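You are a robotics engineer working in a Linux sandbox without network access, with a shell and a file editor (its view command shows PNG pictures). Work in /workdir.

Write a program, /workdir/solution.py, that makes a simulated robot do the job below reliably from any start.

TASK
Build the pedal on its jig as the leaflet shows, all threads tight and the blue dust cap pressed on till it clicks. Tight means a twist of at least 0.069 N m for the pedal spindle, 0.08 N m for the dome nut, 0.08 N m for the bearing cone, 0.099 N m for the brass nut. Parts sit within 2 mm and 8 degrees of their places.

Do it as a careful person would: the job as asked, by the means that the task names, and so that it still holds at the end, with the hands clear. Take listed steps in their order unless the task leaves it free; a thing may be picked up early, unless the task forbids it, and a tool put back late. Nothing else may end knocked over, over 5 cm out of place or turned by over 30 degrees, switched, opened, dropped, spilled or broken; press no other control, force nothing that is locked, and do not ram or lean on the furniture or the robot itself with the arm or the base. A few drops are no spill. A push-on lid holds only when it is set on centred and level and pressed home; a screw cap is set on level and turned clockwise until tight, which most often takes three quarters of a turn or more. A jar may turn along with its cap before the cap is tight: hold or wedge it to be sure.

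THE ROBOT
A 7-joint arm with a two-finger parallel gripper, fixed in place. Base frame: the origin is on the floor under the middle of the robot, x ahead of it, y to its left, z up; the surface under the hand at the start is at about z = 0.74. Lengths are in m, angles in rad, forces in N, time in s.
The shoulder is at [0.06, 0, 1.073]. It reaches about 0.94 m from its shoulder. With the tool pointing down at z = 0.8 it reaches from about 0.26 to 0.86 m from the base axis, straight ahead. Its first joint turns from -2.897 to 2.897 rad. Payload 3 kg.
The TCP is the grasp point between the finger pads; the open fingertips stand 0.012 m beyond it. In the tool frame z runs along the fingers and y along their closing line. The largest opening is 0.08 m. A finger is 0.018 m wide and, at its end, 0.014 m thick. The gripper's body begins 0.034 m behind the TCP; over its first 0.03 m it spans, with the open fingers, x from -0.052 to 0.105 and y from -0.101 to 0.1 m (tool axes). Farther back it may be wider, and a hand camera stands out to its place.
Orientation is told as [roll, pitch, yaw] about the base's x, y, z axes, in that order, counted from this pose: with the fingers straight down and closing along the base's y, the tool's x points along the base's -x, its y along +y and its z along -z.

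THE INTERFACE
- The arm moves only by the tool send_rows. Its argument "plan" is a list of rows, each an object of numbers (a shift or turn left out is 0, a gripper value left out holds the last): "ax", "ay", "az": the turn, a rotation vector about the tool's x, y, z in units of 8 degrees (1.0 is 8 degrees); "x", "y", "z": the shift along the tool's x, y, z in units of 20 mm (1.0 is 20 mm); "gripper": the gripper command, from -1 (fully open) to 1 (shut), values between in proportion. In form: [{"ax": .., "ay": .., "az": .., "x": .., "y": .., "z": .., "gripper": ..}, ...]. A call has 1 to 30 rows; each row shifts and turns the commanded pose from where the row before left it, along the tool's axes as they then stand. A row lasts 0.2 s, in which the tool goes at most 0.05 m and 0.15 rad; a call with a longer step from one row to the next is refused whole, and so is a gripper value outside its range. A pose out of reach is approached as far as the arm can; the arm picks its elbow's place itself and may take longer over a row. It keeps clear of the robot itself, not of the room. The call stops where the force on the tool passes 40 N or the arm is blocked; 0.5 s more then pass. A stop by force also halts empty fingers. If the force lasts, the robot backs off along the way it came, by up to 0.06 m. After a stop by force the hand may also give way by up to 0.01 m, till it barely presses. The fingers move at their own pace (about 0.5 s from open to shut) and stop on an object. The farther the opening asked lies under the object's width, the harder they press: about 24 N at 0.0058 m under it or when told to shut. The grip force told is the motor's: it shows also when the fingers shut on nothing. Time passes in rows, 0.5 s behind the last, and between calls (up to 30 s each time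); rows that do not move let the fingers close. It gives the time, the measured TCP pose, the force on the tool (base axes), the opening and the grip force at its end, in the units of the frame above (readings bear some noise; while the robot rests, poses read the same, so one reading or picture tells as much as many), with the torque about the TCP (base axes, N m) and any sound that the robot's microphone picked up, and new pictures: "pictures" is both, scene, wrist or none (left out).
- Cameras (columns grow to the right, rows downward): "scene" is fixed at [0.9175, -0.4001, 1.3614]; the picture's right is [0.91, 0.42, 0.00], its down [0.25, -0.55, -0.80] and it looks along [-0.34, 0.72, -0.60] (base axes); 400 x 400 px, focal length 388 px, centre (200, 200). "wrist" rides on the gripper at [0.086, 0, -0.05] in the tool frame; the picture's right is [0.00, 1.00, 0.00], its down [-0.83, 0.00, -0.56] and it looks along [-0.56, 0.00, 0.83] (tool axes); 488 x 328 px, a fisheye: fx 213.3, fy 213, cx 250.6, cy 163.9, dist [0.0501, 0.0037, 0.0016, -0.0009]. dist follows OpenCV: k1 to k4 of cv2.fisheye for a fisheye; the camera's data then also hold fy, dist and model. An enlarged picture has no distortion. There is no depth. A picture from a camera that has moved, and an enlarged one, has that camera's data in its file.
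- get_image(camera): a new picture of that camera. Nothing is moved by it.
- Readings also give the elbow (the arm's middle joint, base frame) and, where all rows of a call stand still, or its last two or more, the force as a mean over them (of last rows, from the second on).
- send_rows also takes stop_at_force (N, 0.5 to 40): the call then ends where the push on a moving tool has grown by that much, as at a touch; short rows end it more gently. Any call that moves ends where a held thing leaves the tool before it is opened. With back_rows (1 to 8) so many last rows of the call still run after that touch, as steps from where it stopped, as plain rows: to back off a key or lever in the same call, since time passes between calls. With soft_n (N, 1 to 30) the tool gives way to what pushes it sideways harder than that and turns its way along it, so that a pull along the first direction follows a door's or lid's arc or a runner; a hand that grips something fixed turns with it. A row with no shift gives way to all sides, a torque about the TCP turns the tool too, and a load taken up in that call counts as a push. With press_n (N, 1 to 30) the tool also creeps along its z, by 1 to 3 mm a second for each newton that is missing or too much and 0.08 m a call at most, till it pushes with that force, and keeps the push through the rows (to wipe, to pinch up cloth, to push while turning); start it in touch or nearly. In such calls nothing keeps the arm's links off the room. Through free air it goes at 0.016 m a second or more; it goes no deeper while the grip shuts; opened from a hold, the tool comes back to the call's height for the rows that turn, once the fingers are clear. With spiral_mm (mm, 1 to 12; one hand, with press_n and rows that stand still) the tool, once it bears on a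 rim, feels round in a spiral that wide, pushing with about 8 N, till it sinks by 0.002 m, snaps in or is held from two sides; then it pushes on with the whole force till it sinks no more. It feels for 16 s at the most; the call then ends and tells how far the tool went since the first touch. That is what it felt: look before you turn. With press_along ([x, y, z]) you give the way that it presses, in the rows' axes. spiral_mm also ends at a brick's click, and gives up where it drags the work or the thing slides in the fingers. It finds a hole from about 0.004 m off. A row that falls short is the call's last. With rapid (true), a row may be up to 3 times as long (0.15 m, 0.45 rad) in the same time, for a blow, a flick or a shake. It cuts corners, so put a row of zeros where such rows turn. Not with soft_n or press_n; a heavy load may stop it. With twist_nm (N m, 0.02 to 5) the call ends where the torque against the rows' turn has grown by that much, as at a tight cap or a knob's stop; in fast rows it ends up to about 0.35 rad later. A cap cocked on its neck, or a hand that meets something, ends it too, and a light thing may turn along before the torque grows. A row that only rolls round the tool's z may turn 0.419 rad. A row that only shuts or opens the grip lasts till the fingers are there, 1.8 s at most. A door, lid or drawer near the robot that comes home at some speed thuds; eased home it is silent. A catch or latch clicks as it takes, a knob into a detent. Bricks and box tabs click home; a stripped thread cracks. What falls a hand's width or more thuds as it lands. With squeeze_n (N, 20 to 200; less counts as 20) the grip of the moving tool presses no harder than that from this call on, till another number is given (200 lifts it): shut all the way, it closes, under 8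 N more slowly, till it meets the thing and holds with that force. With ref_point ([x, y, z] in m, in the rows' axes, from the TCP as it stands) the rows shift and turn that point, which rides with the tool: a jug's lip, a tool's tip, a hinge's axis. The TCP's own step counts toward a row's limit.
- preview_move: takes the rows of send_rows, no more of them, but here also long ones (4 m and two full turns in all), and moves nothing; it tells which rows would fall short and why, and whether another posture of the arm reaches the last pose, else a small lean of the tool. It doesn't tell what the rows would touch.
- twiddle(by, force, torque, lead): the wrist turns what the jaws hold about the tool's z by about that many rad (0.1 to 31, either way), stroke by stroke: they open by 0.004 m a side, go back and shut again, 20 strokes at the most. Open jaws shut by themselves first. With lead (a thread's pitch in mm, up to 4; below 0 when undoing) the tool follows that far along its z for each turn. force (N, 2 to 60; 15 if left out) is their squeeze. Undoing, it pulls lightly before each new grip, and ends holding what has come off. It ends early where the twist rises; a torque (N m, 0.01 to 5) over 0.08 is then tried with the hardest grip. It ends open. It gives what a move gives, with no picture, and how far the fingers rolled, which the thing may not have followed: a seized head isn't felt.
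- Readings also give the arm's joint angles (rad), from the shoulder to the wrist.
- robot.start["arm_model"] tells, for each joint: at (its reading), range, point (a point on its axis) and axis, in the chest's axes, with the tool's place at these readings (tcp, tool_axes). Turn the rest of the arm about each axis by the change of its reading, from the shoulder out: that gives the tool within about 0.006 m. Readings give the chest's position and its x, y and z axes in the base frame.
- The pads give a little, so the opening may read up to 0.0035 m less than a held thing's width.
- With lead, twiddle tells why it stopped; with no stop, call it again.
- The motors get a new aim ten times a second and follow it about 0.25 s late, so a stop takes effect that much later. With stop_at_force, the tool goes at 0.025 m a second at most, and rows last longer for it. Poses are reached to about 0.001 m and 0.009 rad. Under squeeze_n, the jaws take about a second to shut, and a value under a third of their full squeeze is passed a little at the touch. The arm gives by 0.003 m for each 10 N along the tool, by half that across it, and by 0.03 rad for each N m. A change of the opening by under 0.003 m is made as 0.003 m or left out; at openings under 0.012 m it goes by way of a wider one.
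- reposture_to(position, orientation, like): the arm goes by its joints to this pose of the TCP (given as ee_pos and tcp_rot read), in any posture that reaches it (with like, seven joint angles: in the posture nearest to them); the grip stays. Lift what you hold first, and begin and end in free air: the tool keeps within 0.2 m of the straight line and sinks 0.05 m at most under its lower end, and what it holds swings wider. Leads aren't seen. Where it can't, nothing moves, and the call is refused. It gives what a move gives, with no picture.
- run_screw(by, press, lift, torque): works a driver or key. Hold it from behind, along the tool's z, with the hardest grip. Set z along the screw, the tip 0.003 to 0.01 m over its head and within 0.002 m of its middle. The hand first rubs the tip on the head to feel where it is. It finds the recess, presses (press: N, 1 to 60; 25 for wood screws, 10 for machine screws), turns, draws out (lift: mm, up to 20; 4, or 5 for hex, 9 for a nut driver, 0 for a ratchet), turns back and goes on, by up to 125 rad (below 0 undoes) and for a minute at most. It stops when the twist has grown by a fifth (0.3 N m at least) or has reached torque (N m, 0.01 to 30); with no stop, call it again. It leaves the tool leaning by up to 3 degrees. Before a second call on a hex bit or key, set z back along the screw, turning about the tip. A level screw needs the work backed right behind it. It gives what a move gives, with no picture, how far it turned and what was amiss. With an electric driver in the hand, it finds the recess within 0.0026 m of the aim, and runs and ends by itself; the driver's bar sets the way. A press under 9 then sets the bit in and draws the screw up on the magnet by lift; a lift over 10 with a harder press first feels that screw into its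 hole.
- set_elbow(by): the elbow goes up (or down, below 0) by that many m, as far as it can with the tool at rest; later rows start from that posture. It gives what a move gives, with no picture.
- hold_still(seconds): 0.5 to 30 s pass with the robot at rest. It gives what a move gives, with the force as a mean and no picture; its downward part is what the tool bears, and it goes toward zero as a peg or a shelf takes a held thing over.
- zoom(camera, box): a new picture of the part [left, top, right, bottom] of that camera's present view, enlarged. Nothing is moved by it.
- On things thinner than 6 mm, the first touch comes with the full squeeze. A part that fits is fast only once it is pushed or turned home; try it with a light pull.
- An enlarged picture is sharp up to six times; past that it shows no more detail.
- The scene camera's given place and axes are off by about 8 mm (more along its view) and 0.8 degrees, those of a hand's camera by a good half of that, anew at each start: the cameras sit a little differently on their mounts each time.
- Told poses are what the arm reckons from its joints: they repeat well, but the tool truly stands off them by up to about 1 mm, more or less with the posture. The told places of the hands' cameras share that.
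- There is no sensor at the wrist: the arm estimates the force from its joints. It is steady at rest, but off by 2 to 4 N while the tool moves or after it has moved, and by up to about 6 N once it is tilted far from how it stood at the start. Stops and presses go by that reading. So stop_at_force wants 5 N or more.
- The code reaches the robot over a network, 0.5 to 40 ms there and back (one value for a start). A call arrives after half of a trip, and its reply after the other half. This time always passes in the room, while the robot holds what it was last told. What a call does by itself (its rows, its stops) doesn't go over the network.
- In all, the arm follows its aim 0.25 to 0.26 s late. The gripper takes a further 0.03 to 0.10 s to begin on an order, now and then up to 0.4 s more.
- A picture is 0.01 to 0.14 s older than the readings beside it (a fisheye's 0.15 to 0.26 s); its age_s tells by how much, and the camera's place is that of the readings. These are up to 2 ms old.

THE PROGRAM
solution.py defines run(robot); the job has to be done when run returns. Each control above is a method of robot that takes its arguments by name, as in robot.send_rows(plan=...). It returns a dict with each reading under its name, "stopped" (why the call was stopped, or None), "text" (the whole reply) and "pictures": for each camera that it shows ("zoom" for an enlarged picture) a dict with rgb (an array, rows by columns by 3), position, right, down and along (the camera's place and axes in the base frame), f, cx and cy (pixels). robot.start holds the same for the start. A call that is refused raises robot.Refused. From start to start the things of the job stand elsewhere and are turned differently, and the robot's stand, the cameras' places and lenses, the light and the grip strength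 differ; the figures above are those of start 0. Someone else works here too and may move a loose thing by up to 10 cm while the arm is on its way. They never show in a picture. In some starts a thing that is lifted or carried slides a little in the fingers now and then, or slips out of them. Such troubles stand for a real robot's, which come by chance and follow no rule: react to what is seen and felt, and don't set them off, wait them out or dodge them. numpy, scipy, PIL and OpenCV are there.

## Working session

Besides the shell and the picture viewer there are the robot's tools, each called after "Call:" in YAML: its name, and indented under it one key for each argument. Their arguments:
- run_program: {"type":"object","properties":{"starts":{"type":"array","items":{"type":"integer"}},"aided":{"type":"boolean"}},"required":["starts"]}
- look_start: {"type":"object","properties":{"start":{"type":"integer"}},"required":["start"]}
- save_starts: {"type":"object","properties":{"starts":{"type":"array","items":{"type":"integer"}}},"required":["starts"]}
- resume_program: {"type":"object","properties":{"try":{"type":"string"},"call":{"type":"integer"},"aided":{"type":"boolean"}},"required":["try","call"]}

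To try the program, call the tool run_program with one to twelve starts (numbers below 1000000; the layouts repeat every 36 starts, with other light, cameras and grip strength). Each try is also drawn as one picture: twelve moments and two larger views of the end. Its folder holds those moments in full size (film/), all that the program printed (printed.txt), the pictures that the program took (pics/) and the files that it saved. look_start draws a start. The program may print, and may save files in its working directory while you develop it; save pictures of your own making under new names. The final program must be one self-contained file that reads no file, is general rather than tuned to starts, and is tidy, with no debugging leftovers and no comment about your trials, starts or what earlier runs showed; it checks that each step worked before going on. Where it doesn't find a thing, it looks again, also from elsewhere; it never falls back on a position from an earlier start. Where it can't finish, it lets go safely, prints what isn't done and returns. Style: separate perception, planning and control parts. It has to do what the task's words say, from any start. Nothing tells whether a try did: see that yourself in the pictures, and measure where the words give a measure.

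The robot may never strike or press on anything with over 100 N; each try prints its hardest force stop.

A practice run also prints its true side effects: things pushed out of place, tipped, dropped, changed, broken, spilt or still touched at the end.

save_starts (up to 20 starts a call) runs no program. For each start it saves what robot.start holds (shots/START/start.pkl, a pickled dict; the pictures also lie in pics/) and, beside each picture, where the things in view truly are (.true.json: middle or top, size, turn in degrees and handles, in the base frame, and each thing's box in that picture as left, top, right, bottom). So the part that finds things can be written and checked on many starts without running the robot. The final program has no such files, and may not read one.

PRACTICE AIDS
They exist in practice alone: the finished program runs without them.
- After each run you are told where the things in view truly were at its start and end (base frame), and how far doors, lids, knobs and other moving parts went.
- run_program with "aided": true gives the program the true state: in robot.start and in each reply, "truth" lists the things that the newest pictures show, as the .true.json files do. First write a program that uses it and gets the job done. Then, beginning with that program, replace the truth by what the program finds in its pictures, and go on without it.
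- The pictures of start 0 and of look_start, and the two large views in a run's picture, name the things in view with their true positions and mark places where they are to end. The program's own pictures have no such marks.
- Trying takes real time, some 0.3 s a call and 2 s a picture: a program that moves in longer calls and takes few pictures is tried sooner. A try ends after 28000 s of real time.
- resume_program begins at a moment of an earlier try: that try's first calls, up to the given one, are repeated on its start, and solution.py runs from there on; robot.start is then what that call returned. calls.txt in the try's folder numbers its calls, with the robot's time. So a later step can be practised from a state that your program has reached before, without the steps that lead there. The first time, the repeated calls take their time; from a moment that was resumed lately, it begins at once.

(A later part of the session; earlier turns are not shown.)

```bash
cd /workdir; grep -n twiddle runs/053_start374/calls.txt
```

```text
296:296 474.6 s twiddle
298:298 485.5 s twiddle
300:300 496.4 s twiddle
302:302 506.8 s twiddle
304:304 519.0 s twiddle
306:306 531.2 s twiddle
308:308 543.5 s twiddle
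310:310 555.7 s twiddle
312:312 568.2 s twiddle
314:314 580.5 s twiddle
316:316 593.0 s twiddle
318:318 604.6 s twiddle
320:320 616.3 s twiddle
322:322 628.2 s twiddle
332:332 652.9 s twiddle
334:334 665.1 s twiddle
336:336 677.3 s twiddle
338:338 689.7 s twiddle
340:340 701.9 s twiddle
342:342 714.4 s twiddle
344:344 726.9 s twiddle
346:346 738.5 s twiddle
348:348 750.1 s twiddle
350:350 761.7 s twiddle
352:352 774.0 s twiddle
354:354 786.2 s twiddle
356:356 807.4 s twiddle
358:358 827.5 s twiddle
368:368 851.8 s twiddle
370:370 863.5 s twiddle
372:372 875.1 s twiddle
374:374 887.7 s twiddle
376:376 900.3 s twiddle
378:378 912.8 s twiddle
380:380 929.2 s twiddle
```

```bash
cd /workdir; sed -n '255,470p' runs/053_start374/calls.txt | awk '{printf "%s:%s:%s ", $1,$2,substr($4,1,4)}'; echo; ls runs/053_start374/pics | grep png | tr '\n' ' ' | cut -c1-2500; cat src/60_arm.py src/62_hand.py src/16_steps.py
```

```text
255:372.7:zoom 256:374.5:send 257:375.5:hold 258:377.3:send 259:380.8:send 260:381.5:send 261:382.8:send 262:386.2:send 263:387.2:hold 264:387.2:zoom 265:392.8:send 266:393.8:hold 267:393.8:zoom 268:400.7:send 269:401.4:send 270:402.1:send 271:403.1:hold 272:403.8:send 273:404.8:hold 274:407.7:send 275:411.4:send 276:415.1:send 277:419.6:send 278:423.3:send 279:426.8:send 280:430.8:send 281:434.3:send 282:437.8:send 283:441.5:send 284:442.5:hold 285:442.5:zoom 286:443.4:send 287:447.1:send 288:450.6:send 289:454.3:send 290:458.0:send 291:461.8:send 292:465.5:send 293:466.5:hold 294:466.6:zoom 295:467.5:send 296:474.6:twid 297:477.9:send 298:485.5:twid 299:488.8:send 300:496.4:twid 301:499.7:send 302:506.8:twid 303:510.1:send 304:519.0:twid 305:522.3:send 306:531.2:twid 307:534.5:send 308:543.5:twid 309:546.8:send 310:555.7:twid 311:559.0:send 312:568.2:twid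 313:571.6:send 314:580.5:twid 315:583.8:send 316:593.0:twid 317:596.3:send 318:604.6:twid 319:607.9:send 320:616.3:twid 321:619.6:send 322:628.2:twid 323:631.5:send 324:633.4:send 325:634.4:send 326:635.5:send 327:637.4:repo 328:639.7:send 329:640.4:send 330:641.4:hold 331:644.3:send 332:652.9:twid 333:656.2:send 334:665.1:twid 335:668.4:send 336:677.3:twid 337:680.8:send 338:689.7:twid 339:693.0:send 340:701.9:twid 341:705.2:send 342:714.4:twid 343:717.7:send 344:726.9:twid 345:730.2:send 346:738.5:twid 347:741.8:send 348:750.1:twid 349:753.4:send 350:761.7:twid 351:765.0:send 352:774.0:twid 353:777.3:send 354:786.2:twid 355:789.5:send 356:807.4:twid 357:810.0:send 358:827.5:twid 359:830.0:send 360:831.7:send 361:832.7:send 362:833.8:send 363:835.7:repo 364:838.0:send 365:838.7:send 366:839.7:hold 367:842.6:send 368:851.8:twid 369:855.2:send 370:863.5:twid 371:866.8:send 372:875.1:twid 373:878.5:send 374:887.7:twid 375:891.0:send 376:900.3:twid 377:903.6:send 378:912.8:twid 379:916.1:send 380:929.2:twid 381:930.9:send 382:932.4:send 383:934.2:repo 384:936.3:send 385:937.3:hold 386:937.3:zoom 387:943.3:send 388:944.3:hold 389:944.3:zoom 390:947.9:send 391:948.9:hold 392:948.9:zoom 393:954.7:send 394:955.7:hold 395:955.7:zoom 396:956.6:send 397:957.6:hold 398:959.5:send 399:960.5:hold 400:961.6:send 401:962.7:send 402:967.2:send 403:968.2:hold 404:968.2:zoom 405:968.3:zoom 406:969.8:send 407:970.8:hold 408:970.8:zoom 409:970.8:zoom 410:972.5:send 411:973.5:hold 412:974.2:send 413:975.2:hold 414:975.9:send 415:981.0:send 416:981.7:send 417:982.8:hold 418:984.2:send 419:988.0:send 420:988.7:send 421:989.7:hold 422:989.7:zoom 423:989.7:zoom 424:991.5:send 425:992.5:hold 426:993.2:send 427:994.2:hold 428:999.3:send 429:1000.0:send 430:1001.0:hold 431:1001.7:send 432:1002.7:hold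 433:1004.2:send 434:1007.9:send 435:1008.6:send 436:1009.6:hold 437:1009.7:zoom 438:1009.7:zoom 439:1011.4:send 440:1012.4:hold 441:1013.1:send 442:1014.1:hold 443:1019.0:send 444:1019.7:send 445:1020.7:hold 446:1021.4:send 447:1022.4:hold 448:1023.7:send 449:1027.4:send 450:1028.4:send 451:1029.4:hold 452:1029.4:zoom 453:1029.4:zoom 454:1031.1:send 455:1032.1:hold 456:1037.2:send 457:1038.0:send 458:1039.0:hold 459:1039.7:send 460:1040.7:hold 461:1041.4:send 462:1043.1:send 463:1044.4:send 464:1045.9:send 465:1052.0:send 466:1053.0:hold 467:1053.0:zoom 468:1055.3:send 469:1056.3:hold 470:1056.3:zoom 
000_scene.png 000_wrist.png 001_scene.png 004_wrist.png 005_zoom.png 009_wrist.png 010_zoom.png 011_zoom.png 012_zoom.png 013_zoom.png 016_wrist.png 017_zoom.png 018_zoom.png 019_zoom.png 020_zoom.png 021_zoom.png 022_zoom.png 026_wrist.png 027_zoom.png 028_zoom.png 029_zoom.png 030_zoom.png 033_zoom.png 035_zoom.png 036_zoom.png 038_zoom.png 039_zoom.png 043_zoom.png 046_zoom.png 050_zoom.png 054_zoom.png 057_zoom.png 061_zoom.png 065_zoom.png 069_zoom.png 083_zoom.png 093_zoom.png 097_zoom.png 101_zoom.png 104_zoom.png 109_wrist.png 110_zoom.png 111_zoom.png 112_zoom.png 113_zoom.png 117_wrist.png 118_zoom.png 119_zoom.png 120_zoom.png 121_zoom.png 122_zoom.png 123_zoom.png 127_wrist.png 128_zoom.png 129_zoom.png 130_zoom.png 131_zoom.png 135_wrist.png 136_zoom.png 137_zoom.png 138_zoom.png 139_zoom.png 142_wrist.png 143_zoom.png 144_zoom.png 145_zoom.png 146_zoom.png 147_zoom.png 148_zoom.png 152_wrist.png 153_zoom.png 154_zoom.png 155_zoom.png 156_zoom.png 160_zoom.png 163_zoom.png 167_zoom.png 179_zoom.png 190_zoom.png 193_zoom.png 199_zoom.png 215_wrist.png 216_zoom.png 217_zoom.png 218_zoom.png 219_zoom.png 223_wrist.png 224_zoom.png 225_zoom.png 226_zoom.png 227_zoom.png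 228_zoom.png 229_zoom.png 232_wrist.png 233_zoom.png 234_zoom.png 235_zoom.png 236_zoom.png 240_zoom.png 243_zoom.png 255_zoom.png 265_zoom.png 269_zoom.png 272_zoom.png 284_zoom.png 285_zoom.png 294_zoom.png 298_zoom.png 318_zoom.png 328_zoom.png 432_zoom.png 435_zoom.png 438_zoom.png 441_zoom.png 450_zoom.png 451_zoom.png 454_zoom.png 455_zoom.png 469_zoom.png 470_zoom.png 484_zoom.png 485_zoom.png 499_zoom.png 500_zoom.png 515_zoom.png 518_zoom.png 521_zoom.png 525_zoom.png 528_zoom.png 531_zoom.png 541_zoom.png 542_zoom.png 545_zoom.png 555_zoom.png 558_zoom.png 569_zoom.png 570_zoom.png 581_zoom.png 585_zoom.png 588_zoom.png 592_zoom.png 595_zoom.png 598_zoom.png 601_wrist.png 602_zoom.png 603_zoom.png 604_zoom.png 605_zoom.png 608_wrist.png 609_zoom.png 610_zoom.png 611_zoom.png 612_zoom.png 613_zoom.png 614_zoom.png 617_wrist.png 618_zoom.png 619_zoom.png 620_zoom.png 621_zoom.png 624_wrist.png 625_zoom.png 626_zoom.png 627_zoom.png 628_zoom.png 631_wrist.png 632_zoom.png 633_zoom.png 634_zoom.png 635_zoom.png 636_zoom.png 637_zoom.png 640_wrist.png 641_zoom.png 642_zoom.png 643_zoom.png 644_zoom.png 647_zoom.png 651_zoom.png 662_zoom.png 663_zoom.png 674_zoom.png 677_zoom.png 680_zoom.png 684_zoom.png 687_zoom.png 690_zoom.png 693_wrist.png 694_zoom.png 695_zoom.png 696_zoo


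# ----------------------------------------------------------------------------------------------
# Control
# ----------------------------------------------------------------------------------------------


class Trouble(Exception):
    """A step did not go as planned."""


class Arm:
    """Moves the tool to poses of the calibrated frame and keeps the latest readings."""

    def __init__(self, robot):
        self.robot = robot
        self.kinematics = Kinematics(robot.start)
        self.calibration = Calibration(self.kinematics)
        self.sounds = []
        self._read(robot.start)
        self._aim = self.told

    def _read(self, reply):
        self.joints = np.array(reply['joint angles'], float)
        self.opening, self.squeeze = reply['opening'], reply['gripper_force']
        self.sounds += [line for line in reply.get('text', '').splitlines() if line.startswith('heard')]
        self.told = Pose(reply['ee_pos'], Rotation.from_euler('xyz', reply['tcp_rot']).as_matrix() @ DOWN)
        self._error = self.calibration.arm(self.joints)
        self.pose = self._error @ self.told
        self._settled = False
        return reply

    @staticmethod
    def _halt(reply):
        """Why a move has to end: the robot has stopped it, or the arm has touched something."""
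        return reply['stopped'] or next((line for line in reply['text'].splitlines() if 'leant on' in line), None)

    def sighted(self, tool):
        """Takes the tool's pose from the camera's, which is read more finely."""
        self.pose = tool

    @property
    def aim(self):
        return self._error @ self._aim

    def settle(self):
        if not self._settled:
            self.wait(0.5)

    def wait(self, seconds):
        self._read(self.robot.hold_still(seconds=seconds))
        self._settled = True

    def _rows(self, poses):
        rows, last = [], self._aim
        for pose in poses:
            pose = self._error.inv() @ pose
            step = last.inv() @ pose
            values = np.r_[step.p / 0.02, rotvec(step.R) / (8 * DEG)]
            rows.append({k: float(v) for k, v in zip(('x', 'y', 'z', 'ax', 'ay', 'az'), values)})
            last = pose
        return rows, last

    def run(self, poses, openings=(), **options):
        """Passes through the poses; gives the reason if the robot stopped on the way.

        `openings` holds pairs of a pose's number and the opening that the jaws get there.
        """
        for first in range(0, len(poses), 30):
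            rows, last = self._rows(poses[first:first + 30])
            for number, opening in openings:
                if 0 <= number - first < 30:
                    rows[number - first]['gripper'] = float(np.clip(1 - opening / 0.04, -1, 1))
            before = self._aim
            reply = self._read(self.robot.send_rows(plan=rows, **options))
            stopped, self._aim = self._halt(reply), last
            if stopped and "row's line" in stopped:
                way = unit(last.p - before.p)
                self._aim = Pose(last.p + way * ((self.told.p - last.p) @ way), last.R)
            elif stopped:
                self._aim = self.told
            slack = 1 if np.linalg.norm(reply['contact_force']) < 6 else 4
            if np.dot(self._aim.gap(self.told), (1 / (3 * MM), 1 / (2 * DEG))) > slack:
                self._aim = self.told
            if stopped:
                return stopped
        return None

    def move(self, target, step=0.035, turn=0.13, **options):
        return self.run(between(self.aim, target, step, turn), **options)

    def shift(self, by, step=0.01, **options):
        return self.move(self.aim.shifted(by), step, **options)

    def grip(self, opening, **options):
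        self.run([self.aim], [(0, opening)], **options)
        self._settled = True

    def align(self, target, point, fine=False):
        """Moves to the target and corrects the aim until a point of the tool is plumb with its place there.

        The arm moves in whole millimetres; `fine` lets a slight tilt take a point under the TCP the last of the way.
        """
        stopped = self.move(target, 0.01)
        for _ in range(6 if fine else 2):
            self.settle()
            point_now = self.pose(point)
            error, lever = (target(point) - point_now) * [1, 1, 0], self.pose.p[2] - point_now[2]
            tilting = fine and lever > 0.025 and np.linalg.norm(error) < 0.9 * MM
            if stopped or np.linalg.norm(error) < (0.3 if tilting else 0.6) * MM:
                break
            stopped = self.move(self.aim.turned(np.cross(error, Z) / lever)) if tilting else self.shift(error)
        return stopped

    def reposture(self, goal):
        """Turns the joints evenly to a posture, in stages short enough to keep the tool near its course."""
        start = self.joints
        for share in steps(np.abs(goal - start)[:6].max(), 1.3)[1:]:
            joints = start + share * (goal - start)
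            told = self.kinematics.chain(joints)[2]
            angles = Rotation.from_matrix(told.R @ DOWN).as_euler('xyz')
            try:
                reply = self._read(self.robot.reposture_to(position=told.p.tolist(), orientation=angles.tolist(),
                                                           like=joints.tolist()))
            except self.robot.Refused:
                return self._retrace(goal)
            stopped = self._halt(reply)
            self._aim = self.told if stopped else told
            if stopped:
                return stopped
        return None

    def _retrace(self, goal):
        """Leads the tool along the way that it would take if the joints turned evenly to a posture."""
        change, path = goal - self.joints, [self.aim]
        for share in steps(np.abs(change).max(), 0.1)[1:]:
            path += between(path[-1], self.kinematics.chain(self.joints + share * change)[2], 0.035, 0.13)
        return self.run(path[1:])

    def twiddle(self, **options):
        """Gives whether the twist reached the torque asked for."""
        reply = self._read(self.robot.twiddle(**options))
        self._aim = self.told
        return 'rose to the torque' in reply['text']


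class Hand:
    """Travels over the bench, takes parts and lets them go."""

    def __init__(self, arm, planner):
        self.arm, self.planner, self.world = arm, planner, planner.world
        self.part = self.grip = None    # what it holds, and how
        self.peg = None                 # the pose in which that stood on its peg, if it did

    def holds(self, part, width):
        """Whether the jaws are closed on a part of about that width. A soft one may hardly press back."""
        pressing = self.arm.squeeze > 1 or part.kind.soft
        return pressing and max(width - 5.5 * MM, MM) < self.arm.opening < width + 2.2 * MM

    def check(self, stopped=None, may_touch=False):
        """Raises Trouble if the part is gone from the jaws or a move was cut short."""
        if self.part and not self.holds(self.part, self.grip.width):
            self.arm.settle()
        if self.part and ('left the tool' in (stopped or '') or not self.holds(self.part, self.grip.width)):
            name, self.part = self.part.name, None
            raise Trouble(f'the {name} slipped out of the jaws')
        if stopped and not may_touch:
            raise Trouble(stopped)

    def travel(self, goal, joints, opening=None):
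        """Goes to a pose over everything in the way. The planner is told of a goal that was not reached."""
        stopped = self._travel(goal, joints, opening)
        if not stopped and np.dot(self.arm.pose.gap(goal), (1 / (8 * MM), 1 / (5 * DEG))) > 1:
            stopped = 'the arm fell short'
        self.check(stopped, may_touch=True)
        if stopped:
            self.planner.failures.append(goal)
            self.arm.shift(0.02 * Z)
            raise Trouble(stopped)

    def _travel(self, goal, joints, opening):
        """The jaws get their new opening at the top of the way. Gives the reason if the way was cut short."""
        arm, space = self.arm, self.planner.space()
        load = self.part and (self.part.shape, self.grip.hold)
        changes = opening is not None and abs(opening - arm.opening) > 2 * MM
        openings = np.linspace(arm.opening, opening, 3) if changes else [arm.opening]
        up, across, down = space.route(arm.aim, arm.joints, goal, joints, openings, load)
        postures = arm.kinematics.follow(arm.joints, up + across + down)
        fits = functools.partial(space.arm_fits, rearmost=min(REARMOST, arm.joints[1] - 0.1))
        if not postures or np.abs(postures[-1] - joints).max() > 0.6 or not all(map(fits, postures[1::2])):
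            swing = space.swing(arm.aim, arm.joints, goal, joints, openings, load)
            if swing is None:
                return 'there is no way for the arm'
            up, postures, down = swing
            stopped = arm.run(up[1:]) or next(filter(None, map(arm.reposture, postures)), None)
            if stopped:
                return stopped
            up, across, down = [], between(arm.aim, down[0], 0.03, 0.13), down[1:-2] + slowly(down[-3:])
        pause = (up + across or [arm.aim])[-1:] * (4 - len(across) if changes else 0)
        return arm.run(up + across + pause + down, [(len(up), opening)] if changes else [])

    def hover(self, stop, opening=None):
        self.travel(stop.tool.shifted(stop.rise * Z), stop.joints, opening)

    def lower(self, z, force, step=5 * MM):
        """Goes straight down until the TCP is at that height or meets that force; gives how far it is short."""
        start, drop = self.arm.aim, self.arm.pose.p[2] - z
        near, end = (start.shifted(-depth * Z) for depth in (max(drop - 4 * MM, 0), drop))
        path = between(start, near, step, 1) + between(near, end, 1.5 * MM, 1)
        self.check(self.arm.run(path, stop_at_force=force), may_touch=True)
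        return self.arm.pose.p[2] - z

    def rise(self, z):
        self.check(self.arm.shift((z - self.arm.pose.p[2]) * Z, 8 * MM))

    def take(self, part, grip, tool, top):
        """From above a part, goes down to a tool pose, grips the part and lifts it back to the height `top`."""
        arm = self.arm
        self.check(arm.align(tool.shifted((top - tool.p[2]) * Z), grip.hold(grip.contact)))
        if self.lower(tool.p[2], 12) < 2.5 * MM:
            arm.settle()
            before, opening = arm.pose.inv() @ part.pose, arm.opening
            arm.grip(grip.width - 4 * MM if part.kind.soft else 0, squeeze_n=part.kind.squeeze)
            if self.holds(part, grip.width):
                R = turn_onto(before.R @ grip.hold.R[1], Y) @ before.R
                hold = Pose(before(grip.contact) * [1, 0, 1] - R @ grip.contact, R)
                self.peg = part.pose if self.world.on_peg(part, 4 * MM) else None
                self.part, self.grip, part.pose = part, Grip(hold, grip.contact, grip.width), None
                return self.rise(top)
            arm.grip(opening)
        self.planner.failures.append(tool)
        self.rise(top)
        raise Trouble(f'the jaws missed the {part.name}')

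    def bring(self, goal, height, force, leeway=2.5 * MM):
        """Lines the held part up at a height over a pose and lowers it there; gives whether it got there."""
        tool = goal @ self.grip.hold.inv()
        self.check(self.arm.align(tool.shifted(height * Z), self.grip.hold.p, self.part.kind.keyed))
        return self.lower(tool.p[2], force, 3 * MM) < leeway

    def release(self, opening):
        part, self.part = self.part, None
        part.pose = self.arm.pose @ self.grip.hold
        self.arm.grip(opening)

    def stroke(self, drop, opening):
        """Grips what is between the jaws, turns it clockwise while sinking a little, lets go and turns back."""
        start, shares = self.arm.aim, np.arange(1, 6) / 5
        forth = [start @ Pose(share * drop * Z, rot(share * SWEEP * Z)) for share in shares]
        back = [start @ Pose(drop * Z, rot((1 - share) * SWEEP * Z)) for share in shares]
        self.check(self.arm.run([start] + forth + forth[-1:] * 2 + back, [(0, 0), (7, opening)], squeeze_n=20))


@dataclass(frozen=True)
class Thread:
    """How a part is screwed on. Heights are in mm."""

    pitch: float
    torque: float       # well above the least that counts as tight (N m)
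    bites: float        # height of its foot above the bench where the thread begins to hold it up
    grip: float         # height of the TCP above its foot while it is turned
    lowest: float = 0   # height above the bench under which the turning fingers would meet other parts

    def level(self, foot):
        """The TCP's height for turning the part with its foot at that height."""
        return max(foot + self.grip, self.lowest)


@dataclass(frozen=True)
class Step:
    """A step of the leaflet. Heights are those of the part's foot above the bench, in mm."""

    part: str
    mate: int           # the step whose part it goes onto; None for the jig
    x: float            # its place along the mate's x axis
    turn: float         # degrees between its x axis and the mate's
    entry: float        # where it meets the mate
    release: float      # from where down it may be let go
    seat: float
    thread: Thread = None
    snaps: bool = False
    deepest: float = None   # for a part that would tip the pedal if it were pushed in farther
    swivel: float = 0       # degrees by which its mate can turn on its own seat
    sway: float = 1         # how far the mate's mouth is apt to lie off its place along the mate's x axis
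    lean: float = 0         # of the hand, in degrees, so that it passes the spindle
    better: 'Step' = None   # another way to do the step, taken where there is room for it

    @property
    def rocks(self):
        """Whether the mate belongs to the pedal's body, which has play on the spindle."""
        return self.mate not in (None, 0)


DOME_THREAD = Thread(1.0, 0.13, 145.5, 13.5, 156.5)
STEPS = (
    Step('spindle', None, 0, 0, 46.3, 43, 34.4, Thread(1.2, 0.12, 41.2, 100)),
    Step('seal', 0, 0, 0, 163.3, 135, 55.7, better=Step('seal', 0, 0, 0, 163.3, 58, 55.7, lean=60)),
    Step('cage', 0, 0, 0, 163.3, 135, 61.1),
    Step('rod plate', 0, 0, 0, 159, 64, 60.3),
    Step('barrel', 0, 0, 0, 163.3, 110, 67.4),
    Step('block', 3, 30, 0, 146.1, 108, 67.2, sway=0.15),
    Step('block', 3, -30, 180, 146.1, 108, 67.2, sway=0.15),
    Step('reflector', 5, 13.35, 0, 137, 130, 77, deepest=128, swivel=8),
    Step('reflector', 6, 13.35, 0, 137, 130, 77, deepest=128, swivel=8),
    Step('cup plate', 0, 0, 0, 163.3, 139.5, 137),
    Step('dome nut', 9, 30, 0, 146.1, 147.2, 139.3, DOME_THREAD),
    Step('dome nut', 9, -30, 0, 146.1, 147.2, 139.3, DOME_THREAD),
    Step('cage', 0, 0, 0, 163.3, 153, 140.2),
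    Step('cone', 0, 0, 0, 163.3, 157, 142.6, Thread(1.0, 0.13, 149.5, 18.5)),
    Step('washer', 0, 0, 0, 163.3, 160, 154.5),
    Step('brass nut', 0, 0, 0, 163.3, 163.8, 156.4, Thread(1.0, 0.16, 162.4, 14.5)),
    Step('cap', 0, 0, 0, 163.3, 147, 139.5, snaps=True),
)
SWEEP = 110 * DEG   # of one stroke on a thread, centred where the jaws close across the pedal
```

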